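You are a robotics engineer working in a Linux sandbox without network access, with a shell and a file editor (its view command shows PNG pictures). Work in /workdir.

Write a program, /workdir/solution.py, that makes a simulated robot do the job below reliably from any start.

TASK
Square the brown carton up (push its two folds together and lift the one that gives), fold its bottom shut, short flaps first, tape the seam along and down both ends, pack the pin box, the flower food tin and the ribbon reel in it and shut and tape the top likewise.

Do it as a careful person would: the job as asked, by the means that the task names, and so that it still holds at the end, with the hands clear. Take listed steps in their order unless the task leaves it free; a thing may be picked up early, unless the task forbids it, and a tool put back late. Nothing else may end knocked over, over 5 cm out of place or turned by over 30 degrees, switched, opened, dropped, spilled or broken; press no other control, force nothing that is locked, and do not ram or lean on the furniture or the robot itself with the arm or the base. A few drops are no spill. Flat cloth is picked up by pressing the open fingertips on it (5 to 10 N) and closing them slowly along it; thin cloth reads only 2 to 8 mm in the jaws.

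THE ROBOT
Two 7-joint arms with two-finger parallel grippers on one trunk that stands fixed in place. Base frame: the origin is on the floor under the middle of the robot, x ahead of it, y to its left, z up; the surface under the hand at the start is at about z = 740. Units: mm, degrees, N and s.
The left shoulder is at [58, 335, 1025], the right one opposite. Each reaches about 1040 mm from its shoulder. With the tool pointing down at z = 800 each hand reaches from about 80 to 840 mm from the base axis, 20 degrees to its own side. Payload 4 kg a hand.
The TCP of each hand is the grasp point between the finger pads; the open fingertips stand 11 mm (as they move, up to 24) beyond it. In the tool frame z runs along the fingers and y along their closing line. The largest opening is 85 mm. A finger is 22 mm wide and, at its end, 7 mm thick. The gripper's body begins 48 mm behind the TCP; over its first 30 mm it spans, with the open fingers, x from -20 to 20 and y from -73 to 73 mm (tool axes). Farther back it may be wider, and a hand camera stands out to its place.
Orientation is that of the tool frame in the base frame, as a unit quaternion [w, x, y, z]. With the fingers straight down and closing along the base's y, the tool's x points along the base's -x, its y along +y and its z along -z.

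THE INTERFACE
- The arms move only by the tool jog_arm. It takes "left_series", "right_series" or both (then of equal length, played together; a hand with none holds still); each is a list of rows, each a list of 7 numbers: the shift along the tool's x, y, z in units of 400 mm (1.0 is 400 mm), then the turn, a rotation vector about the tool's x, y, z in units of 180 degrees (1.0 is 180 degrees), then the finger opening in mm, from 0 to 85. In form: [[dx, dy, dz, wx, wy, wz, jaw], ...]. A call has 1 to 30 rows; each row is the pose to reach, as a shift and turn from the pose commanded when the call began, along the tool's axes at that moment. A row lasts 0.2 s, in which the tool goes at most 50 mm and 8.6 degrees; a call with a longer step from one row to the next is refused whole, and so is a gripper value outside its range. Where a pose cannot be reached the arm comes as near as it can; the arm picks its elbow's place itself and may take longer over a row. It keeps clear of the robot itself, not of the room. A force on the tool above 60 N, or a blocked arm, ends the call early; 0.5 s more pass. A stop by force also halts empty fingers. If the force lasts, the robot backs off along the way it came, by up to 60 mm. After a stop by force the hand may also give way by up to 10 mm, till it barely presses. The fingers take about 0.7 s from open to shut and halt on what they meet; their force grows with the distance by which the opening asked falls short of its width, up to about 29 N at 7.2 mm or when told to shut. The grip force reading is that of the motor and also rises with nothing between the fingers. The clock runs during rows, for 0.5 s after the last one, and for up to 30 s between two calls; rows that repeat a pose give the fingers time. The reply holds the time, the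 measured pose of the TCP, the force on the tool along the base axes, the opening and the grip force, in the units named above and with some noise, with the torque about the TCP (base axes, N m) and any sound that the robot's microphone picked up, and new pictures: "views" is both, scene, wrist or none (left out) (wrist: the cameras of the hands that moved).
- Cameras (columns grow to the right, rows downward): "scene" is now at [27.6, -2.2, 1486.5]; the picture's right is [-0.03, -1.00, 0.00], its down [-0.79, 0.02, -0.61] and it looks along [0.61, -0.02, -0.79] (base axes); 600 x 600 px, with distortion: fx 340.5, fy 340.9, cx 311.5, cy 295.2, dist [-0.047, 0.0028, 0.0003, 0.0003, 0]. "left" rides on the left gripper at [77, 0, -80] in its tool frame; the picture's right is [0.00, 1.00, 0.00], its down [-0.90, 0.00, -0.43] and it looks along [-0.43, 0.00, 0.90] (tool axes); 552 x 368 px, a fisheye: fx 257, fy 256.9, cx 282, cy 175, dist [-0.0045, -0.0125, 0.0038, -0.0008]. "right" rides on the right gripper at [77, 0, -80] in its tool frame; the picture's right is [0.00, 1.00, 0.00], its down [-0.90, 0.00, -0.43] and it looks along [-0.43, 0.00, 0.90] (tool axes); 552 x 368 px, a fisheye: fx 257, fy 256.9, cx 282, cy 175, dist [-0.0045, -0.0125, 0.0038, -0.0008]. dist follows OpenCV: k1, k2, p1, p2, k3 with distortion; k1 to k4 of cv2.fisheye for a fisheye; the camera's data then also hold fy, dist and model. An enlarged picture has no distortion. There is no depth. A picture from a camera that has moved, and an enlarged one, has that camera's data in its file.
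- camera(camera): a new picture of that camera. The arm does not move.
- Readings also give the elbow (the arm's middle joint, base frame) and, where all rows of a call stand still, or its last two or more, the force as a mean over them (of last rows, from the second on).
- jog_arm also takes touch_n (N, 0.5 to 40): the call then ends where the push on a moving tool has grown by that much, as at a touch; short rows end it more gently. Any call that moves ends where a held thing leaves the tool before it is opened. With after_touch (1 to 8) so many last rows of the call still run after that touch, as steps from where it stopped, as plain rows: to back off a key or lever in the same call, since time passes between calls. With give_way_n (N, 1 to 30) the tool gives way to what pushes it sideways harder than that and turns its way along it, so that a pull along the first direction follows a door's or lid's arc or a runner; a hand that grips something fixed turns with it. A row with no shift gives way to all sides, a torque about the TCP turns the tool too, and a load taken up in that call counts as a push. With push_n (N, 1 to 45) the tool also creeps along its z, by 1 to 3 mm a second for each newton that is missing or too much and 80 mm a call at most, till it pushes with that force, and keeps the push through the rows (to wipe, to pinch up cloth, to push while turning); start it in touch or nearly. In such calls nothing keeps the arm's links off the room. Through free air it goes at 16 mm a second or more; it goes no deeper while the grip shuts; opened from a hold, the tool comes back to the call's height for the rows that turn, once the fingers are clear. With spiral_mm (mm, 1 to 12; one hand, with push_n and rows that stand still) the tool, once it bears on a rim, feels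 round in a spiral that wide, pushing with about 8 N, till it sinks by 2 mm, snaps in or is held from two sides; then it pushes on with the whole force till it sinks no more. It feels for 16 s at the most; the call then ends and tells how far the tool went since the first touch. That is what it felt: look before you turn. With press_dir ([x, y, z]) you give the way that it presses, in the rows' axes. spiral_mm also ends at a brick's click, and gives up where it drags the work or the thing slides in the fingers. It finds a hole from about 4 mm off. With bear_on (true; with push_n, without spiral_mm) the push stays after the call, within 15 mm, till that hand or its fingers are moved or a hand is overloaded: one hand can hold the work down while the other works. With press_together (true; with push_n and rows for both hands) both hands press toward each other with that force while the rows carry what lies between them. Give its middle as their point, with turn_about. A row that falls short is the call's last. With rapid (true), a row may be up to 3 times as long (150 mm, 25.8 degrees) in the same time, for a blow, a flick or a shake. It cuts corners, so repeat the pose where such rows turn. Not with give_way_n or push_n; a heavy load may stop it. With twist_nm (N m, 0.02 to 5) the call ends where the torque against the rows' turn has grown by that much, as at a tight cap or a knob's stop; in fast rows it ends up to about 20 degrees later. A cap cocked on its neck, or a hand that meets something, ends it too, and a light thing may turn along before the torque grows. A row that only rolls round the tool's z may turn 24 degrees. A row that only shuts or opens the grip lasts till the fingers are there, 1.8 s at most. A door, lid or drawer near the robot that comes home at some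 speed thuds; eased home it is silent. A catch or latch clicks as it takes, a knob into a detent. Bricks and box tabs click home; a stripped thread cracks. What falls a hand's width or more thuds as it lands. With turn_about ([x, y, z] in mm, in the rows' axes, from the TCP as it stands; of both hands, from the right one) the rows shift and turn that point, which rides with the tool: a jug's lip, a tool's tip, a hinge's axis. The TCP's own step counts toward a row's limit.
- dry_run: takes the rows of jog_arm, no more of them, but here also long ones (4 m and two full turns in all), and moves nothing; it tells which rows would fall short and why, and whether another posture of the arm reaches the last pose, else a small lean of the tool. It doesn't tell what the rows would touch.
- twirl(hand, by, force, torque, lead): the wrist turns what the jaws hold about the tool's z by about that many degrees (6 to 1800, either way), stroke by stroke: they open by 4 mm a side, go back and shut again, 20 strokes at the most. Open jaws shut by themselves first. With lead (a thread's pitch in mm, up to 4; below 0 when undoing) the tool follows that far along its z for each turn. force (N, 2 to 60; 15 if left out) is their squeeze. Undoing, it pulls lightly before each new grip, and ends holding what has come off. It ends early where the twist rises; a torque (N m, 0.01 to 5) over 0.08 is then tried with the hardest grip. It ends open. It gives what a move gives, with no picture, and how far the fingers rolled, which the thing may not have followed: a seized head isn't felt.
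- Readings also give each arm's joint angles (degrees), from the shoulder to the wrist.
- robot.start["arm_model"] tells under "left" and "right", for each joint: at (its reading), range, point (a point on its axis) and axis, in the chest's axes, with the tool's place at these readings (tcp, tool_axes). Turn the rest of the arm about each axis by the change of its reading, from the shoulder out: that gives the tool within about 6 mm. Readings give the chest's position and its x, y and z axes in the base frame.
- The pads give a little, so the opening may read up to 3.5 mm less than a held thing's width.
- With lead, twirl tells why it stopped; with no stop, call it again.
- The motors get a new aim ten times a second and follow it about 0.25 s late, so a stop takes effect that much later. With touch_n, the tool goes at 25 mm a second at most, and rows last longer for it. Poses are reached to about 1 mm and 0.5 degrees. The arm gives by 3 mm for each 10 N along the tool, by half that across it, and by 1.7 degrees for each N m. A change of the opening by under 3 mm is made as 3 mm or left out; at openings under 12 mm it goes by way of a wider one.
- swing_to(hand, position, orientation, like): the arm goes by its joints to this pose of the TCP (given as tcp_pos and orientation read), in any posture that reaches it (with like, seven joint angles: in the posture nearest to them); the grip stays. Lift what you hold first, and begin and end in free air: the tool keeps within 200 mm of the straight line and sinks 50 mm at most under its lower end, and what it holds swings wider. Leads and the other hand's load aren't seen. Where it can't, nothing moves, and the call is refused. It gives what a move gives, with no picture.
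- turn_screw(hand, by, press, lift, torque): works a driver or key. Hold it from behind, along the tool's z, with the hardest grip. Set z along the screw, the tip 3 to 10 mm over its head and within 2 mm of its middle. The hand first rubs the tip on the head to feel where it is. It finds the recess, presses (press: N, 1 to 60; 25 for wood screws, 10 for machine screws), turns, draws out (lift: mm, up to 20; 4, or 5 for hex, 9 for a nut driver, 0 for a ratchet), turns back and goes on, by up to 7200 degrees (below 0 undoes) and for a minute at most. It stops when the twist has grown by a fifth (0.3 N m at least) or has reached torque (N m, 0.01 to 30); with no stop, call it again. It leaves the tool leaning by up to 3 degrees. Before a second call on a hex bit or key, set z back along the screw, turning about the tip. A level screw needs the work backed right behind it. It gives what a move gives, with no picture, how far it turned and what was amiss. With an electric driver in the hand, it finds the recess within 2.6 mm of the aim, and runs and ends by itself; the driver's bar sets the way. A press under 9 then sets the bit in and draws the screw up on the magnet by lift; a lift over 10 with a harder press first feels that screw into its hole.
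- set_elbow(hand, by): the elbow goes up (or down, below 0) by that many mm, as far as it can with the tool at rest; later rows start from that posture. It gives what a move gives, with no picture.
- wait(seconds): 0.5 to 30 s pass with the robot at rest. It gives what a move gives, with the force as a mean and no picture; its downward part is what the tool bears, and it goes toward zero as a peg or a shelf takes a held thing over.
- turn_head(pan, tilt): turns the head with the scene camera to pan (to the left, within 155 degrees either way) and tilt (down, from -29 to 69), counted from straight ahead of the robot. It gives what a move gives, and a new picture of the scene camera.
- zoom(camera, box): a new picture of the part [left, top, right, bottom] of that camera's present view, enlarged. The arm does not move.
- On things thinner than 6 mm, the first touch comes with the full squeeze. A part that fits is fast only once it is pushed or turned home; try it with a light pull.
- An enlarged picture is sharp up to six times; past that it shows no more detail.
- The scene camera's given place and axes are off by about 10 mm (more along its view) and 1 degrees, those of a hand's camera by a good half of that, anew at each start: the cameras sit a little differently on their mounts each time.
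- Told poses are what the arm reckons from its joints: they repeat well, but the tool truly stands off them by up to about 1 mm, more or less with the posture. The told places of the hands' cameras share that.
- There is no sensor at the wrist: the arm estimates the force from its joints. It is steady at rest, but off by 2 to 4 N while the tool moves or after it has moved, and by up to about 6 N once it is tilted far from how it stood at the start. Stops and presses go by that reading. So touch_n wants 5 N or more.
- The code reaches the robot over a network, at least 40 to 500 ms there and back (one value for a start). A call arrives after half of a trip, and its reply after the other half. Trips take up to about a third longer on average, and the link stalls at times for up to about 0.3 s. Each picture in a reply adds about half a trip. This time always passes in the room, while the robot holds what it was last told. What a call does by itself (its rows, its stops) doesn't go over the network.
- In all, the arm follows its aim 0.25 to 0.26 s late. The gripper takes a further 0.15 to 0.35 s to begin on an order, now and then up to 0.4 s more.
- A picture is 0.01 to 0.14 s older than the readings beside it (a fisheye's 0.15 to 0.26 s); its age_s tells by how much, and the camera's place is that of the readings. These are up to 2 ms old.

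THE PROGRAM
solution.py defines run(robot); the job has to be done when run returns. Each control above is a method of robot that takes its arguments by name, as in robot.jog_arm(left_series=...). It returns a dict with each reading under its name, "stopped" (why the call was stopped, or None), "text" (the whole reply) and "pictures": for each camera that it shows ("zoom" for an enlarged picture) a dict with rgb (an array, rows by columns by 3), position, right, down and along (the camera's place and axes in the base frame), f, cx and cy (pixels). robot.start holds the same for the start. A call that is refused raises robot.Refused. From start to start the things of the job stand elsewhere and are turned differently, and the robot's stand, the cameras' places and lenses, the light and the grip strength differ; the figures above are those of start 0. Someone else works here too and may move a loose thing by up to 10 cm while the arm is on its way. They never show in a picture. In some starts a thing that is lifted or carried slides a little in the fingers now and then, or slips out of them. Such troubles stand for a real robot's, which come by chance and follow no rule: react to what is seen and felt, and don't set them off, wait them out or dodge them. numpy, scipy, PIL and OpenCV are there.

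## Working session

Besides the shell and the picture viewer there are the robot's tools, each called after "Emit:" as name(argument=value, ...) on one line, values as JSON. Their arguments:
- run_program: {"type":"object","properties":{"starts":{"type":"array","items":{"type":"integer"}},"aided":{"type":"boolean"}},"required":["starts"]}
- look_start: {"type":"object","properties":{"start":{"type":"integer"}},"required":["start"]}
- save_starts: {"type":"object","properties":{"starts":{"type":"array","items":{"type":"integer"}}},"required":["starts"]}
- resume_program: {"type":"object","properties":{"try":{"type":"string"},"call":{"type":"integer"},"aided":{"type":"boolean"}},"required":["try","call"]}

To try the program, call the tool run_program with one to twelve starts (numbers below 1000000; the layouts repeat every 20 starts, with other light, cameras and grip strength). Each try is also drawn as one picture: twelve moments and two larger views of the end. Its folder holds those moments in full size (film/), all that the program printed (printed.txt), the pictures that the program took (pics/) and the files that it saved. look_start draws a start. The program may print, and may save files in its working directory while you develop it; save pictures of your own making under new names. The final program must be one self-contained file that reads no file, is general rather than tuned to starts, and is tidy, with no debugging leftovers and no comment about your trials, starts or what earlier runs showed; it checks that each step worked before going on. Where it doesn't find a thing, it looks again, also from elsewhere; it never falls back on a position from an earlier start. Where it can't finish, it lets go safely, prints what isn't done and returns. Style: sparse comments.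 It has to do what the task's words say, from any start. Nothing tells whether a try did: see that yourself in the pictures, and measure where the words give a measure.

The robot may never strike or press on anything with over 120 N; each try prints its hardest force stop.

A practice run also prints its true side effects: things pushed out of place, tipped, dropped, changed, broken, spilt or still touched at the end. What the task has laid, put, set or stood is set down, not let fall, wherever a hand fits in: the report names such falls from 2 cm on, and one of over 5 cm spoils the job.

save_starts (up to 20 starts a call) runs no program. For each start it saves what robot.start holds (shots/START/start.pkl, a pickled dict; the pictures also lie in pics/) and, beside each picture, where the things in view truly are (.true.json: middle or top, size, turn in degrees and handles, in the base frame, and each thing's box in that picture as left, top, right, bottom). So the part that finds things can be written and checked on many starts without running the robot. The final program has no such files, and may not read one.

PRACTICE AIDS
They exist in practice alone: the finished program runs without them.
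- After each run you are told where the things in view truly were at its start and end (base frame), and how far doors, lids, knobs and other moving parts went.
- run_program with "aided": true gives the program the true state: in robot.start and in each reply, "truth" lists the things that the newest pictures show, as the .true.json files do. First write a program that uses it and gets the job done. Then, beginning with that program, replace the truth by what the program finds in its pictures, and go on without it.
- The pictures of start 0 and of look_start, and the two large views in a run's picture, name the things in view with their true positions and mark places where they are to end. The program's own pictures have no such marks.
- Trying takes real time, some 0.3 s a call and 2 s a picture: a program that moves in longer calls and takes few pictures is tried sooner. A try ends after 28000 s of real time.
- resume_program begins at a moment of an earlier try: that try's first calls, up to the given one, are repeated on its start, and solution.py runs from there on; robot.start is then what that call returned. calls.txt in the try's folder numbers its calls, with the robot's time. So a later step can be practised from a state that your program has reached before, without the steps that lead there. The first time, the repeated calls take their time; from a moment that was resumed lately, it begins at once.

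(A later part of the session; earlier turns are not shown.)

```bash
cd /workdir/runs; sed -n '/^== 13/,$p' 062_start41/log.txt | cut -c1-260 | head -24; T=$(grep "^== 13" 062_start41/log.txt | grep -oE "t=[0-9.]+" | cut -c3-); awk -F'[][]' -v t=$T '$2>t' 062_start41/moves.txt | cut -c1-250 | head -30
```

```text
== 13 tape the top  t=722.1 real=1177
  [731] z61 1.20 tape gun [ 581.9 -470.2  769. ] yaw 24.6 ERR [-0.1  0.8  0. ] 0.6 
   !! [749.0] ('it slipped out of the fingers',) @ attempt:1596 > tape:1450 > right_gun:1329 > move:620 > play:594
Trying to tape the top: it slipped out of the fingers
  [758] z63 1.28 carton [ 514.  -121.   792.8] yaw -166.3 skew 87 ERR [0.3 0.4 0.8] [ 0.  -0.  -0.2] folds 90/?/?/? 45/90/44/89 
  [758] z64 1.05 tape gun [ 557.8 -259.8  769. ] yaw -157.2 ERR [ 0.8 -0.8  0. ] 0.8 
  [782] z65 1.03 tape gun [ 557.8 -259.8  769. ] yaw -157.2 ERR [ 0.8 -0.8  0. ] 0.8 
   ![786] ['grip_gun:1255'] stopped in row 4 (right hand): the force on the tool changed by as much as was asked; the commanded pose now lies on the row's line, as far along as the tool got
   !! [786.1] ('the fingers met the tape gun',) @ attempt:1596 > tape:1448 > take_gun:1293 > grip_gun:1256
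Trying to tape the top: the fingers met the tape gun
   resync right [-1.1  2.9  1.2] [3.3 0.3] ['let_go', 'park', 'fly']
  [801] z67 1.29 carton [ 513.7 -120.4  792.8] yaw -166.0 skew 87 ERR [-0.1 -0.1  0.8] [ 0.  -0.   0.1] folds 90/?/?/? 45/90/44/89 
  [801] z68 1.06 tape gun [ 557.8 -259.6  769. ] yaw -157.2 ERR [ 0.8 -0.6  0. ] 0.8 
  [820] z69 1.04 tape gun [ 557.8 -259.6  769. ] yaw -157.2 ERR [ 0.8 -0.6  0. ] 0.8 
   ![824] ['grip_gun:1255'] stopped in row 5 (right hand): the force on the tool changed by as much as was asked; the commanded pose now lies on the row's line, as far along as the tool got
   !! [824.3] ('the fingers met the tape gun',) @ attempt:1596 > tape:1448 > take_gun:1293 > grip_gun:1256
Trying to tape the top: the fingers met the tape gun
   resync right [-0.7  2.3  1.2] [2.7 0.4] ['let_go', 'park', 'fly']
  [839] z71 1.30 carton [ 513.7 -119.9  792.8] yaw -165.7 skew 87 ERR [0.6 0.7 0.8] [ 0.  -0.  -0.2] folds 90/?/?/? 45/90/44/89 
  [839] z72 1.07 tape gun [ 557.8 -259.6  769. ] yaw -157.2 ERR [ 0.8 -0.6  0. ] 0.8 
  [858] z73 1.05 tape gun [ 557.8 -259.6  769. ] yaw -157.2 ERR [ 0.8 -0.6  0. ] 0.8 
   ![862] ['grip_gun:1255'] stopped in row 5 (right hand): the force on the tool changed by as much as was asked; the commanded pose now lies on the row's line, as far along as the tool got
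   !! [861.6] ('the fingers met the tape gun',) @ attempt:1596 > tape:1448 > take_gun:1293 > grip_gun:1256
Trying to tape the top: the fingers met the tape gun
[729.1] stand_by:907>fly:634 | l14 [510 135 960] F[0.6 -0.7 0. ] M[11 10 16] w0.0 q[-14 52 -78 83 50 85 16] | r14 [510 -404 960] F[1.4 0.8 -2.8] M[6 17 -25] w0.0 q[-39 32 -46 90 24 68 -12]
[730.6] approach:895>fly:634 | r4 [546 -506 898] F[4. 1.6 -1.4] M[0 45 -23] w50.4 q[-46 45 -48 83 34 68 18]
[732.8] take_gun:1293>grip_gun:1254 | r2 [546 -506 832] F[3.1 1.7 -1.7] M[2 52 -15] w50.4 q[-44 49 -44 88 38 59 15]
[736.1] take_gun:1293>grip_gun:1255 | r13 [545 -506 768] F[2.4 2.4 -0.9] M[-2 22 -21] w50.4 q[-43 55 -40 90 43 52 11]
[737.9] grip_gun:1257>grip:655 | r1 [546 -506 768] F[2.8 2.9 -0.6] M[-29 0 -36] w22.0 q[-43 55 -40 90 43 52 11]
[739.6] tape:1448>take_gun:1294 | r5 [545 -506 883] F[-0.1 1.3 -6.8] M[-42 5 -32] w22.0 q[-45 46 -46 84 35 66 17]
[742.9] tape:1448>take_gun:1295 | r12 [500 -339 883] F[2.6 0.6 -5.8] M[7 41 -21] w22.0 q[-29 36 -43 101 28 55 -24]
[747.3] tape:1448>take_gun:1296 | r18 [500 -339 940] F[1.1 1.2 -4.7] M[40 16 -20] w22.0 q[-12 25 -16 97 8 59 -110]
[749.0] tape:1450>right_gun:1329 | r7 [500 -340 1037] F[4.7 3.7 -2.5] M[-6 23 4] w0.0 q[-46 24 -29 94 -28 70 -75] !! stopped in row 6 (right hand): the held thing left the tool; the commanded pose is now the measured one
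[749.9] let_go:1553>grip:655 | l1 [510 136 960] F[0.7 -1.1 0.2] M[26 18 20] w0.0 q[-14 52 -78 83 50 85 16] | (r F[4.1 3.7 -1.8])
[750.8] let_go:1553>grip:655 | r1 [500 -340 1036] F[4.1 3.6 -1.8] M[-18 15 -2] w0.0 q[-46 24 -29 94 -28 71 -75]
[752.8] attempt:1593>let_go:1556 | l6 [510 135 1060] F[1.1 0.2 -1.8] M[-15 16 3] w0.0 q[-12 46 -81 70 45 97 22] | r6 [500 -339 1060] F[1.8 2.9 -2.1] M[-3 -9 -3] w0.0 q[-46 23 -29 91 -28 74 -77]
[753.9] attempt:1593>let_go:1559 | l2 [510 135 1060] F[0.8 0.1 -1.3] M[-13 11 5] w0.0 q[-12 46 -81 70 45 97 22] | r2 [500 -380 1060] F[3.4 2.8 -1.7] M[3 41 -7] w0.0 q[-49 25 -27 87 -27 78 -74]
[757.6] park:787>fly:634 | l15 [430 340 1060] F[0. -2. -0.8] M[23 -7 15] w0.0 q[-55 25 -78 93 25 83 -26] | r15 [430 -460 1060] F[1.8 1.3 -1.4] M[15 21 -22] w0.0 q[-52 16 -43 90 11 79 8]
[776.1] stand_by:907>fly:634 | l6 [511 148 960] F[0. -1.5 -0.6] M[22 -10 7] w0.0 q[-11 41 -60 84 36 76 -52] | r6 [510 -392 960] F[2.4 -1.4 -1.1] M[32 16 -34] w0.0 q[-34 30 -40 91 20 67 -10]
[782.2] approach:895>fly:634 | r27 [596 -225 898] F[2.2 0.8 -2.6] M[24 10 -33] w50.4 q[-21 62 -77 76 59 85 152]
[784.5] take_gun:1293>grip_gun:1254 | r2 [595 -225 833] F[2.6 1.4 -2.3] M[-24 26 -8] w50.4 q[-21 67 -74 80 64 79 149]
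[786.1] take_gun:1293>grip_gun:1255 | r13 [596 -226 825] F[0.1 0. 1. ] M[18 -12 -30] w50.4 q[-21 67 -73 81 64 78 149] !! stopped in row 4 (right hand): the force on the tool changed by as much as was asked; the commanded pose now lies on the row's li
[787.7] let_go:1553>grip:655 | l1 [511 148 960] F[-0.1 -1.2 -0.9] M[17 -9 10] w0.0 q[-11 41 -60 84 36 76 -52]
[788.6] let_go:1553>grip:655 | r1 [595 -226 825] F[0.7 -1.2 -0.5] M[37 -18 -33] w50.4 q[-21 67 -73 81 64 78 149]
[792.0] attempt:1593>let_go:1556 | l13 [511 148 1060] F[0.2 -1.1 -0.5] M[17 11 8] w0.0 q[-10 37 -63 71 32 90 -47] | r13 [595 -224 1060] F[1.2 -0.6 -0.7] M[42 7 -17] w50.4 q[-16 52 -81 56 53 104 161]
[793.5] attempt:1593>let_go:1559 | l4 [511 148 1060] F[0.7 -0.5 -0.3] M[5 20 20] w0.0 q[-10 37 -63 71 32 90 -47] | r4 [595 -378 1061] F[0.6 1.9 -1. ] M[-8 -2 -29] w50.4 q[-34 52 -83 58 54 104 176]
[799.6] park:787>fly:634 | l27 [430 339 1059] F[0.3 -1.2 0.3] M[25 -6 2] w0.0 q[-54 24 -76 93 24 82 -24] | r27 [429 -457 1061] F[3.3 1.7 -1.3] M[-19 38 -32] w50.4 q[-54 16 -47 90 12 79 6]
[800.9] park:787>fly:637 | r3 [429 -457 1061] F[3.1 1.5 -1.1] M[-16 33 -31] w50.4 q[-54 16 -47 90 12 79 6]
[814.4] stand_by:907>fly:634 | l6 [511 149 960] F[0.8 -1.6 -0.8] M[24 20 12] w0.0 q[-11 41 -59 84 35 75 -51] | r6 [510 -391 960] F[1.1 -0.4 -0.7] M[19 2 -31] w50.4 q[-35 30 -43 91 22 67 -12]
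[820.5] approach:895>fly:634 | r27 [596 -226 898] F[1.4 2.5 -1.4] M[5 -9 -36] w50.4 q[-21 63 -79 76 61 86 152]
[822.6] take_gun:1293>grip_gun:1254 | r2 [596 -226 833] F[-0.1 1.2 -0.6] M[4 -20 -25] w50.4 q[-21 68 -76 80 66 81 148]
[824.3] take_gun:1293>grip_gun:1255 | r13 [596 -227 824] F[2.1 0.5 -1. ] M[23 12 -19] w50.4 q[-22 69 -75 81 66 79 148] !! stopped in row 5 (right hand): the force on the tool changed by as much as was asked; the commanded pose now lies on the row's l
[826.0] let_go:1553>grip:655 | l1 [510 148 960] F[1.8 -0.9 -0.2] M[14 39 6] w0.0 q[-11 41 -59 84 35 75 -51]
[826.8] let_go:1553>grip:655 | r1 [596 -227 824] F[1. -0.6 1.7] M[42 -11 -9] w50.4 q[-22 69 -75 81 66 80 148]
```

```bash
cd /workdir; ls; ls dev dev/parts; wc -l dev/parts/*; cat dev/parts/a_base.py; cat dev/parts/d_arms.py
```

```text
dev
m.png
m2.png
pics
runs
shots
solution.py
start0
dev:
__pycache__
build.sh
ed.py
fitgun.py
geo.py
harness.py
iktape.py
iktest.py
inside.py
joints.py
lib.py
mont.py
parts
plancheck.py
prof.py
prog.py
scan.py
solution_051.py
steps.py
stub.py
topall.py
vis.py

dev/parts:
a_base.py
b_models.py
c_vision.py
d_arms.py
e_plan.py
f_job.py
  114 dev/parts/a_base.py
  200 dev/parts/b_models.py
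  210 dev/parts/c_vision.py
  134 dev/parts/d_arms.py
   98 dev/parts/e_plan.py
  867 dev/parts/f_job.py
 1623 total
"""Square a flat carton up, tape its bottom, pack three things in it and tape its top."""
import re
from collections import namedtuple
from contextlib import suppress
from functools import partial
from itertools import product, takewhile

import cv2
import numpy as np
from scipy import ndimage
from scipy.optimize import least_squares
from scipy.spatial.transform import Rotation

X, Y, Z = np.eye(3)
TABLE = 740.0
SIDE = {'left': 1, 'right': -1}

Pose = namedtuple('Pose', 'p R jaw')
Place = namedtuple('Place', 'p R')
Stowing = namedtuple('Stowing', 'width lower slide facing leans')


class Failed(Exception):
    """A step did not have the result that it should have."""


class OutOfReach(Failed):
    pass


# ---------------------------------------------------------------- geometry

def vec(*values):
    return np.array(values, float)


def cos(degrees):
    return np.cos(np.radians(degrees))


def sin(degrees):
    return np.sin(np.radians(degrees))


def norm(v):
    return np.linalg.norm(v, axis=-1)


def unit(v):
    return v / norm(v)[..., None]


def at_height(p, z):
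    return vec(p[0], p[1], z)


def heading(v):
    return np.degrees(np.arctan2(v[1], v[0]))


def direction(yaw):
    return vec(cos(yaw), sin(yaw), 0)


def wrap(degrees, middle=0):
    return (degrees - middle + 180) % 360 + middle - 180


def toward(v, way):
    """v or its opposite, whichever points more along way."""
    return v if v @ way >= 0 else -v


def turned(rotvec):
    return Rotation.from_rotvec(rotvec).as_matrix()


def rot(axis, degrees):
    return turned(unit(axis) * np.radians(degrees))


def rotvec(R):
    return Rotation.from_matrix(R).as_rotvec()


def frame(z, x):
    z = unit(z)
    x = unit(x - z * (x @ z))
    return np.column_stack([x, np.cross(z, x), z])


def down(yaw):
    return frame(-Z, -direction(yaw))


def leaning(way, degrees, camera):
    """Fingers down but tipped toward way, with the hand's camera on the given side."""
    return frame(way * sin(degrees) - Z * cos(degrees), camera)


def tip_length(jaw):
    return np.sqrt(57.15 ** 2 - (jaw / 2 - 5) ** 2) - 32.1 - 0.6 * (1 - jaw / 85)


def touching(R, jaw, point, normal):
    """The pose in which the fingertips just touch a face at this point."""
    half = 11 * abs(normal @ R[:, 0]) + (jaw / 2 + 7) * abs(normal @ R[:, 1])
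    return Pose(point + normal * half - R[:, 2] * tip_length(jaw), R, jaw)


def shifted(pose, by):
    return pose._replace(p=pose.p + by)


# ---------------------------------------------------------------- moving the arms

def between(a, b, share):
    return Pose(a.p + (b.p - a.p) * share, a.R @ turned(rotvec(a.R.T @ b.R) * share), a.jaw + (b.jaw - a.jaw) * share)


def tilt_and_yaw(hand, R):
    """The yaw is counted within the range of that hand's last joint."""
    axis = np.cross(R[:, 2], Z)
    tilt = axis * np.arccos(np.clip(-R[2, 2], -1, 1)) / max(norm(axis), 1e-9)
    return tilt, wrap(heading(-turned(-tilt) @ R[:, 0]), SIDE[hand] * 145)


def swept(hand, a, b, share):
    """Part of the way from a to b, with the hand turning the way round that its wrist allows."""
    (tilt0, yaw0), (tilt1, yaw1) = tilt_and_yaw(hand, a.R), tilt_and_yaw(hand, b.R)
    R = turned(tilt0 + (tilt1 - tilt0) * share) @ down(yaw0 + (yaw1 - yaw0) * share)
    return Pose(a.p + (b.p - a.p) * share, R, b.jaw)


class Arms:
    """Takes the hands through poses in the base frame. Ways are given as {hand: [poses]}."""

    def __init__(self, robot):
        self.robot, self.reply = robot, robot.start
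        self.aim = {hand: self.pose(hand)._replace(jaw=85) for hand in SIDE}
        self.carrying = set()
        self.heard = []

    def pose(self, hand):
        R = Rotation.from_quat(np.roll(self.reply[hand + '_orientation'], -1)).as_matrix()
        return Pose(np.array(self.reply[hand + '_tcp_pos']), R, self.reply[hand + '_gripper_width'])

    def force(self, hand):
        return np.array(self.reply[hand + '_contact_force'])

    def moment(self, hand):
        return np.array(self.reply[hand + '_moment'])

    def forget_aims(self, hands=SIDE):
        self.aim.update({hand: self.pose(hand)._replace(jaw=self.aim[hand].jaw) for hand in hands})

    def miss(self, hand):
        """How far the hand is from its aim, in mm and degrees."""
        aim, pose = self.aim[hand], self.pose(hand)
        return vec(norm(aim.p - pose.p), np.degrees(norm(rotvec(aim.R.T @ pose.R))))

    def row(self, hand, pose):
        aim = self.aim[hand]
        return [*map(float, (pose.p - aim.p) @ aim.R / 400), *map(float, rotvec(aim.R.T @ pose.R) / np.pi),
                float(np.clip(pose.jaw, 0, 85))]

    def play(self, rows, **options):
        """Returns True if a touch ended it."""
        while True:
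            count = min(30, *map(len, rows.values()))
            self.reply = self.robot.jog_arm(**options, **{
                hand + '_series': [self.row(hand, pose) for pose in poses[:count]] for hand, poses in rows.items()})
            text, stopped = self.reply['text'], self.reply['stopped']
            self.heard += re.findall(r'\w+', ' '.join(re.findall(r'heard: (.*)', text)))
            if stopped and (row := re.search(r'row (\d+)', stopped)):
                count = min(count, int(row[1]))
            self.aim.update({hand: poses[count - 1] for hand, poses in rows.items()})
            short = any((self.miss(hand) > (20, 10)).any() for hand in rows)
            if stopped or 'out of reach' in text:
                self.forget_aims()
            if stopped and 'left the tool' in stopped:
                if lost := {hand for hand in self.carrying if f'{hand} hand' in stopped}:
                    self.carrying -= lost
                    raise Failed('it slipped out of the fingers')
                rows = {hand: [between(self.aim[hand], poses[count - 1], 0.5)] + poses[count - 1:]
                        for hand, poses in rows.items()}
                continue
            if stopped and 'touch_n' in options and 'as was asked' in stopped:
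                return True
            if stopped:
                raise Failed(stopped)
            if 'out of reach' in text and short:
                raise OutOfReach('a pose is out of reach')
            rows = {hand: poses[count:] for hand, poses in rows.items()}
            if not all(rows.values()):
                return False
            if 'out of reach' in text:
                rows = {hand: [between(self.aim[hand], poses[0], k) for k in (1 / 3, 2 / 3)] + poses
                        for hand, poses in rows.items()}

    def move(self, ways, step=40, turn=8, hold=0, **options):
        """Straight from pose to pose, at most step mm and turn degrees a row; hold rows let the force settle."""
        rows = {hand: [self.aim[hand]] for hand in ways}
        for i in range(max(map(len, ways.values()))):
            legs = {hand: (rows[hand][-1], way[min(i, len(way) - 1)]) for hand, way in ways.items()}
            count = max(int(max(norm(b.p - a.p) / step, np.degrees(norm(rotvec(a.R.T @ b.R))) / turn) * 0.999) + 1
                        for a, b in legs.values())
            for hand, (a, b) in legs.items():
                rows[hand] += [between(a, b, k / count) for k in range(1, count + 1)]
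        return self.play({hand: poses[1:] + poses[-1:] * hold for hand, poses in rows.items()}, **options)

    def together(self, stages, **options):
        """stages is a list of {hand: pose}."""
        return self.move({hand: [stage[hand] for stage in stages] for hand in stages[0]}, **options)

    def fly(self, goals, **options):
        """Through free air, where an empty hand also shows whether a stop has put its aim out."""
        count = 1
        for hand, goal in goals.items():
            start = self.aim[hand]
            (tilt0, yaw0), (tilt1, yaw1) = tilt_and_yaw(hand, start.R), tilt_and_yaw(hand, goal.R)
            turn = np.hypot(np.degrees(norm(tilt1 - tilt0)), yaw1 - yaw0)
            count = max(count, int(max(norm(goal.p - start.p) / 45, turn / 7.6)) + 1)
        self.move({hand: [swept(hand, self.aim[hand], goal, k / count) for k in range(1, count + 1)]
                   for hand, goal in goals.items()}, step=48, turn=8.3, **options)
        if astray := [hand for hand in goals if hand not in self.carrying and (self.miss(hand) > (2, 1)).any()]:
            self.move({hand: [self.aim[hand]] for hand in astray}, hold=2)
            self.forget_aims(astray)

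    def flipped(self, hand):
        """Whether the wrist is bent the wrong way, in which it soon runs into its joints' ends."""
        return self.reply[hand + '_joint angles'][5] < 0

    def swing(self, hand, goal):
        """By the joints, into the kind of posture in which the arm began."""
        orientation = np.roll(Rotation.from_matrix(goal.R).as_quat(), 1)
        self.reply = self.robot.swing_to(hand=hand, position=goal.p.tolist(), orientation=orientation.tolist(),
                                         like=list(self.robot.start[hand + '_joint angles']))
        self.forget_aims()

    def shift(self, shifts, **options):
        return self.move({hand: [shifted(self.aim[hand], by)] for hand, by in shifts.items()}, **options)

    def grip(self, hand, jaw):
        self.play({hand: [self.aim[hand]._replace(jaw=jaw)]})
        return self.pose(hand).jaw
```

```bash
cd /workdir; cat dev/parts/e_plan.py; cat dev/harness.py; cat dev/stub.py; cat dev/ed.py
```

```text
# ---------------------------------------------------------------- planning

FLAT_HALF = vec(HALF_U + HALF_D, HINGE['long'] + FLAP)
HANDS_HALF = vec(HALF_U + HALF_D + 62, 70)
GRASP_HEIGHT = 20


def excess(value, low, high):
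    return np.maximum(0, np.maximum(low - value, value - high))


def overlap(x, y, yaw, half, posts):
    """How deep the posts stand in a rectangle at each of these places; below 0, how far off they are."""
    dx, dy = posts[:, 0] - x[..., None], posts[:, 1] - y[..., None]
    c, s = cos(yaw)[..., None], sin(yaw)[..., None]
    u, h = abs(dx * c + dy * s) - half[0], abs(dy * c - dx * s) - half[1]
    distance = np.hypot(np.maximum(u, 0), np.maximum(h, 0)) + np.minimum(np.maximum(u, h), 0)
    return (posts[:, 2] - distance).max(-1)


def drag_route(start, fixed, movable, edge):
    """Places (x, y, yaw) by which the flat carton gets to lie across the robot with room at both folds.

    fixed is the posts that must not be touched, movable those of each thing that could be set aside.
    The route holds only the start if the carton lies well enough.
    """
    cell, origin = vec(12, 12, 5), np.array((18, 20, 36))
    x, y, yaw = np.meshgrid(*[at + size * np.arange(-k, k) for at, size, k in zip(start, cell, origin)], indexing='ij')
    flat, hands = (overlap(x, y, yaw, half, fixed) for half in (FLAT_HALF, HANDS_HALF))
    final = (8 * excess(wrap(yaw, -90), -96, -84) + 2 * excess(x, max(470, edge + 110), 590) + excess(y, -215, -70)
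             + 1.5 * np.maximum(np.maximum(flat, hands) + 15, 0) + 10 * np.maximum(np.maximum(flat, hands), 0))
    toll = 0.5 * np.maximum(flat + 8, 0) + 0.3 * excess(x, edge + 85, 720)
    for posts in movable:
        flat, hands = (overlap(x, y, yaw, half, posts) for half in (FLAT_HALF, HANDS_HALF))
        final += 30 * ramp(np.maximum(flat, hands), -12, 0)
        toll += 2 * ramp(flat, 0, 10)
    toll[[0, -1]] = toll[:, [0, -1]] = 1e6
    steps = np.stack(np.meshgrid(*[(-1, 0, 1)] * 3, indexing='ij'), -1)
    cost = final
    for _ in range(60):
        cost = np.minimum(final, toll + ndimage.grey_erosion(cost, structure=-norm(steps), mode='wrap'))
    route = [origin]
    while cost[tuple(route[-1] % cost.shape)] < final[tuple(route[-1] % cost.shape)] and len(route) < 70:
        options = [(cost[tuple((route[-1] + step) % cost.shape)] + norm(step), tuple(step))
                   for step in steps.reshape(-1, 3) if step.any()]
        route.append(route[-1] + min(options)[1])
    if final[tuple(origin)] - final[tuple(route[-1] % cost.shape)] < 45:
        route = route[:1]
    return start + (route - origin) * cell


def hindrance(route, posts):
    """How deep the posts stand in the flat carton's way or where the hands need room at its folds."""
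    return max(overlap(*route.T, FLAT_HALF, posts).max() - 12, overlap(*route[-1:].T, HANDS_HALF, posts).max())


def free_spot(thing, route, posts, edge):
    """The shift to the nearest place that is clear of other things and of the flat carton's route, if it has one."""
    options = []
    for x, y in product(np.arange(edge + 50, 680, 15), np.arange(60, 275, 15)):
        shift = at_height((x, y), thing.place.p[2]) - thing.place.p
        moved = thing.posts() + (*shift[:2], 0, 0)
        room = (gaps(moved[:, :3] * (1, 1, 0), posts).min(1) - moved[:, 2]).min()
        in_the_way = 0 if route is None else max(0, hindrance(route, moved) + 25)
        options.append((norm(shift) + 8 * in_the_way + 4 * max(0, 50 - room), shift))
    return min(options, key=lambda option: option[0])[1]


def work_spot(posts, edge, foot):
    """Where the carton can be turned and taped: clear of the table's edge, the leaflet and loose things."""
    spots = np.stack(np.meshgrid(np.arange(470, 590, 5.), np.arange(-190, -85, 5.), TABLE), -1).reshape(-1, 3)
    cost = (3 * excess(spots[:, 0], edge + 116, foot - 209) + 0.15 * norm(spots - vec(510, -135, TABLE))
            + np.maximum(0, 175 - gaps(spots, posts).min(1)))
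    return spots[cost.argmin()]


def holding(middle, camera, lean, roll, jaw):
    """The left hand's pose with this point between the pads."""
    R = rot(camera, roll) @ leaning(-camera, lean, camera)
    return Pose(middle - R[:, 2] * 8, R, jaw)


def best_grasp(thing, stowing, posts):
    """The pose in which to take a thing, and its lean."""
    yaws = heading(thing.place.R[:, 0]) + np.arange(0, 360, thing.symmetry or 15)
    options = []
    for yaw, lean, roll, play in product(yaws, stowing.leans, (0, -10, 10), (22, 13)):
        height = TABLE + GRASP_HEIGHT + 32 * abs(sin(roll))
        pose = holding(at_height(thing.place.p, height), direction(yaw), lean, roll, stowing.width + play)
        wrist = tilt_and_yaw('left', pose.R)[1]
        room = min(clearance(shifted(pose, Z * lift), posts) for lift in (0, 40))
        cost = (1.5 * abs(roll) + 0.3 * abs(lean) - play + np.interp(room, (-50, 0, 14), (600, 28, 0))
                + 2 * excess(wrist, 0, 280) + 0.03 * abs(wrist - 90 * (1 + stowing.facing))
                + 2000 * excess(stretch('left', shifted(pose, Z * 60)), 0.42, 0.95))
        options.append((cost, pose, lean))
    return min(options, key=lambda option: option[0])[1:]


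import sys,os,glob,pickle,time,traceback,re
sys.path.insert(0,'/workdir/dev')
from vis import *
import prog
class Proxy:
    def __init__(s,robot):
        s._r=robot; s.start=robot.start; s.Refused=robot.Refused; s.t=robot.start['time']; s.truth={}; s.n=0; s.shot=None; s.log=open('moves.txt','w'); s.last=robot.start
    def __getattr__(s,k):
        f=getattr(s._r,k)
        def call(**kw):
            r=f(**kw); s.t=r.get('time',s.t)
            if 'left_tcp_pos' in r: s.last=r
            if r.get('pictures'):
                t=r.get('truth') or []
                s.truth={o['name'].replace('brown carton ',''):o for o in (t['things'] if isinstance(t,dict) else t)}
            if k=='zoom':
                s.shot=r['pictures']['zoom']; s.n+=1
                d=dict(s.shot); d['rgb']=cv2.imencode('.png',d['rgb'])[1]
                pickle.dump(dict(shot=d,truth=s.truth,t=s.t,r={a:b for a,b in s.last.items() if a.startswith(('left_','right_'))},camera=kw['camera']),open('z%02d.pkl'%s.n,'wb'))
            ex=' // '.join(l for l in r['text'].split('\n') if not l.startswith(('time','left_','right_','chest','head','truth','stops so far')) and 'joints allow a turn' not in l)
            if k=='swing_to': print('   swing',kw['hand'],r[kw['hand']+'_joint angles'],ex[:200])
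            if k=='jog_arm':
                who=[f.name+':%d'%f.lineno for f in traceback.extract_stack() if f.filename.endswith('prog.py') and f.name not in ('play','move','together','shift')][-2:]
                o='[%.1f] %s'%(s.t,'>'.join(who))
                for h in SIDE:
                    if h+'_series' not in kw and norm(np.array(r[h+'_contact_force']))>5: o+=' | (%s F%s)'%(h[0],np.array(r[h+'_contact_force']))
                    if h+'_series' in kw: o+=' | %s%d %s F%s M%s w%.1f q%s'%(h[0],len(kw[h+'_series']),np.round(r[h+'_tcp_pos']).astype(int),np.array(r[h+'_contact_force']),np.round(np.array(r[h+'_moment'])*100).astype(int),r[h+'_gripper_width'],np.round(r[h+'_joint angles']).astype(int))
                s.log.write(re.sub(r'\s+',' ',o).replace('[ ','[')+(' !! '+ex if ex else '')+'\n'); s.log.flush()
                if 'out of reach' in ex or (r['stopped'] and 'left the tool' not in ex): print('   ![%.0f] %s %s'%(s.t,who[-1:],ex[:330]),flush=True)
            return r
        return call
FL={BOTTOM:['front bottom flap','right bottom flap','back bottom flap','left bottom flap'],TOP:['front top flap','right top flap','back top flap','left top flap']}
def true_frame(t):
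    h=u=None
    for k in ('right wall','back wall','left wall'):
        if k in t: h=-vec(*t[k]['axis'])
    for k,sg in (('front bottom flap',-1),('front top flap',1),('back bottom flap',1),('back top flap',-1)):
        if k in t: u=sg*vec(*t[k]['axis']); break
    if h is None or u is None or 'brown carton' not in t: return None
    R=frame(np.cross(u,h),u)
    return Place(vec(*t['brown carton']['centre'])+R[:,2]*71.75,R)
def compare(job,thing,t):
    o='%s %s yaw %.1f'%(thing.name,thing.place.p,heading(thing.place.R[:,0] if abs(thing.place.R[2,0])<.7 else thing.place.R[:,2]))
    if thing is job.carton:
        o+=' skew %d'%thing.skew; f=true_frame(t)
        if f and 'left wall' in t: sk=t['left wall']['now']; f=Place(f.p+f.R@vec(cos(sk),0,sin(sk)-1)*70,f.R)
        if f: o+=' ERR %s %s'%((thing.middle() if 'left wall' in t else thing.place.p)-f.p,np.degrees(rotvec(thing.place.R@f.R.T)))
        if 'left wall' in t: o+=' true skew %d'%t['left wall']['now']
        if t: o+=' folds '+' '.join('/'.join(str(int(t[k]['now'])) if k in t else '?' for k in FL[e]) for e in FL)
    else:
        c=[v for k,v in t.items() if k.endswith(thing.name) and 'centre' in v]
        if c: o+=' ERR %s %.1f'%(thing.place.p-c[0]['centre'],(heading(thing.place.R[:,0])-c[0]['yaw']+90)%180-90 if thing.symmetry else 0)+(' tilt %d'%c[0]['tilt'] if c[0]['tilt']>2 else '')
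    return o
def instrument(job,px):
    def save(pic,items,tag): cv2.imwrite('v%02d_%s.jpg'%(px.n,tag.replace(' ','_')),draw(px.shot,pic,items))
    last={}
    look=job.eyes.look
    def look2(*a): last['p']=look(*a); return last['p']
    job.eyes.look=look2
    lf=job.eyes.look_from
    def lf2(*a): last['p']=lf(*a); return last['p']
    job.eyes.look_from=lf2
    fa=job.arms.forget_aims
    def fa2(hands=SIDE):
        if isinstance(hands,list):
            for h in hands: print('   resync',h,job.arms.pose(h).p-job.arms.aim[h].p,job.arms.miss(h),[f.name for f in traceback.extract_stack()][-4:-1])
        fa(hands)
    job.arms.forget_aims=fa2
    def wrapm(name,after):
        f=getattr(job,name)
        def g(*a):
            try: r=f(*a)
            except Failed:
                after(None,*a); raise
            after(r,*a); return r
        setattr(job,name,g)
    def loc(r,thing,*a):
        p=last['p']; print('  [%.0f] z%02d %.2f %s'%(px.t,px.n,p.score(thing.model,thing.place),compare(job,thing,px.truth)),'' if r else 'FAILED',flush=True); save(p,[(thing.model,thing.place)],thing.name)
    wrapm('locate',loc)
    wrapm('measure_skew',lambda r,*a: loc(1,job.carton))
    wrapm('measure_folds',lambda r,*a: (print('   folds',r),loc(1,job.carton)))
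    def gun(r):
        tool=job.arms.pose('right'); h=job.gun_in_hand; pl=Place(tool.p+tool.R@h.p,tool.R@h.R); o=''
        g=px.truth.get('red tape gun')
        if g:
            c=(vec(*g['centre'])-tool.p)@tool.R; v=(vec(*g['centre'])-g['handles'][0])@tool.R; o='true %s tau %.1f'%(c,np.degrees(np.arctan2(v[2],v[0])))
        print('  [%.0f] z%02d %.2f gun in hand'%(px.t,px.n,last['p'].score(GUN,pl)),h.p,r,o,flush=True); save(last['p'],[(GUN,pl)],'held')
    wrapm('measure_gun',gun)
    def tp(r,picture,stations):
        right=np.cross(Z,job.carton.seam()); line=np.array([job.on_lid(*q) for q in stations])
        m,*fl=(np.log(np.median(picture.sample(picture.rgb,np.array([line+right*o for o in os])),(0,1))) for os in ((-12,-6,6,12),(36,40,44),(-36,-40,-44)))
        print('   tape',stations[0],r,[np.round(100*(m-f)).astype(int).tolist() for f in fl])
    wrapm('shows_tape',tp)
    def held(r,thing,*a):
        t=job.arms.pose('left')
        if 'left' in job.arms.carrying:
            for k,v in px.truth.items():
                if 'centre' in v and norm(v['centre']-t.p)<45: print('   held',k,(v['centre']-t.p)@t.R,'tilt',v['tilt'],'yaw',v['yaw'],'w',t.jaw)
    wrapm('locate',held)
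def state(job):
    d={k:v for k,v in job.__dict__.items() if k not in ('arms','eyes','troubles') and not callable(v)}
    for k in ('arms','eyes'): d[k]={a:b for a,b in getattr(job,k).__dict__.items() if a!='robot' and not callable(b)}
    return d
def begin(robot):
    px=Proxy(robot); first=0
    if robot.start['time']>1:
        best=None
        for f in glob.glob('/workdir/runs/*/step_*.pkl'):
            if abs(float(f.split('_')[-1][:-4])-robot.start['time'])<.06:
                d=pickle.load(open(f,'rb'))
                if all(norm(np.subtract(d['arms']['reply'][h+'_tcp_pos'],robot.start[h+'_tcp_pos']))<1 for h in SIDE) and (best is None or f>best[0]): best=f,d
        print('state',best[0]); first=int(best[0].split('_')[-2]); d=best[1]
        job=Job.__new__(Job); job.arms=Arms.__new__(Arms); job.eyes=Eyes.__new__(Eyes)
        for k in ('arms','eyes'): getattr(job,k).__dict__.update(d.pop(k)); getattr(job,k).robot=px
        job.__dict__.update(d); job.carton.__dict__.setdefault('squared',first>2); job.troubles=Failed,robot.Refused
        fresh=[Carton(),Gun(),leaflet(),*goods()]
        job.gun.__class__=Gun
        for a,b in zip([job.gun,job.leaflet,*job.goods],fresh[1:]): a.model=b.model; a.discs=b.discs
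        job.goods=dict(zip(job.goods,goods().values()))
    else: job=Job(px)
    instrument(job,px)
    return job,px,first
def far_view(job,px):
    R=frame(vec(.1,-.7,-.7),Z); a=job.arms
    job.stand_by(left=90,right=-90); a.fly({'left':Pose(job.on_lid(-145,40)+Y*120,R,85)},hold=1); job.eyes.look_from('left'); print('  far view z%02d'%px.n); job.stand_by(left=90,right=-90)
def quiet():
    import builtins
    log=open('log.txt','w'); out=builtins.print
    def pr(*a,**k):
        k.pop('flush',None); out(*a,**k,file=log,flush=True); t=' '.join(map(str,a))
        if t.startswith(('Trying','FAILED','== end','Not')): out(t[:200],flush=True)
    builtins.print=pr
def go(robot,last=99,retry=True):
    quiet()
    job,px,first=begin(robot); t0=time.time()
    init=Failed.__init__
    def note(self,*a):
        init(self,*a); print('   !! [%.1f] %s @ %s'%(px.t,a,' > '.join('%s:%d'%(f.name,f.lineno) for f in traceback.extract_stack() if f.filename.endswith('prog.py'))))
    Failed.__init__=note
    for i,(name,f,*a) in list(enumerate(job.steps()))[first:last+1]:
        pickle.dump(state(job),open('step_%02d_%.1f.pkl'%(i,px.t),'wb'))
        print('== %d %s  t=%.1f real=%d'%(i,name,px.t,time.time()-t0),flush=True)
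        try:
            if retry:
                if not job.attempt(name,f,*a): print('Not done: step',i,name); job.attempt('let go',job.let_go); return job,px
            else: f(*a)
        except Failed as e:
            print('FAILED',e); print(' > '.join('%s:%d'%(f.name,f.lineno) for f in traceback.extract_tb(e.__traceback__) if f.filename.endswith('prog.py'))); px.camera(camera='scene'); return job,px
        if i==13 and job.leaflet.posts()[:,0].min()>740: far_view(job,px)
        if i==0: print('  mount',job.eyes.mount)
        if i==1: print('  edge %.0f leaflet %s white %s'%(job.edge,job.leaflet.place.p,job.eyes.white))
    pickle.dump(state(job),open('step_%02d_%.1f.pkl'%(i+1,px.t),'wb'))
    print('== end t=%.1f real=%d'%(px.t,time.time()-t0))
    return job,px
def mid(robot,run,step):
    """A job in the middle of a step: the state of that step's beginning, the arms as they are."""
    px=Proxy(robot); d=pickle.load(open(glob.glob('/workdir/runs/%s/step_%02d_*.pkl'%(run,step))[0],'rb'))
    job=Job.__new__(Job); job.eyes=Eyes.__new__(Eyes); job.eyes.__dict__.update(d.pop('eyes')); job.eyes.robot=px
    d.pop('arms'); job.__dict__.update(d); job.troubles=Failed,robot.Refused; job.gun.__class__=Gun; job.gun.model=Gun().model; job.arms=Arms(px); job.arms.aim={h:job.arms.pose(h) for h in SIDE}
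    instrument(job,px); return job,px
def tape_state(job,px,free,tag=''):
    a=job.arms; s=job.carton.seam(); w=np.cross(Z,s); t=a.pose('right'); h=job.gun_in_hand; R=t.R@h.R; r=t.p+t.R@(h.p+h.R@ROLLER)-job.on_lid(0,0); F=a.force('right')-free
    print('%s roller s%.1f w%.1f z%.1f pitch %.1f | F s%.1f w%.1f z%.1f M%s L%s %s'%(tag,r@s,r@w,r[2],np.degrees(np.arctan2(R[:,0]@s,-R[2,0])),F@s,F@w,F[2],a.moment('right')*100,a.force('left'),a.heard),flush=True); a.heard.clear()
def true_gun(job,px):
    t=job.arms.pose('right'); job.eyes.look(job.on_lid(130,0),170); g=px.truth.get('red tape gun')
    if g:
        c=(vec(*g['centre'])-t.p)@t.R; v=(vec(*g['centre'])-g['handles'][0])@t.R; print('   z%02d true gun %s tau %.1f'%(px.n,c,np.degrees(np.arctan2(v[2],v[0]))),'carton',true_frame(px.truth) and true_frame(px.truth).p)
import sys; sys.path.insert(0,'/workdir/dev')
from harness import *
def run(robot): go(robot)
import subprocess
def rep(part,old,new):
    import glob
    p=glob.glob('/workdir/dev/parts/%s_*.py'%part)[0]; s=open(p).read()
    assert s.count(old)==1,(s.count(old),old[:80])
    open(p,'w').write(s.replace(old,new))
def between(part,start,end,new):
    import glob
    p=glob.glob('/workdir/dev/parts/%s_*.py'%part)[0]; s=open(p).read()
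    assert s.count(start)==1,(s.count(start),start)
    a=s.index(start); b=s.index(end,a+1) if end else len(s)
    open(p,'w').write(s[:a]+new+s[b:])
def build():
    subprocess.run('sh /workdir/dev/build.sh; cd /workdir/dev; python3 -c "import prog"; wc -l prog.py; awk \'length>120{print FILENAME": "FNR" long"}\' prog.py',shell=True)
```

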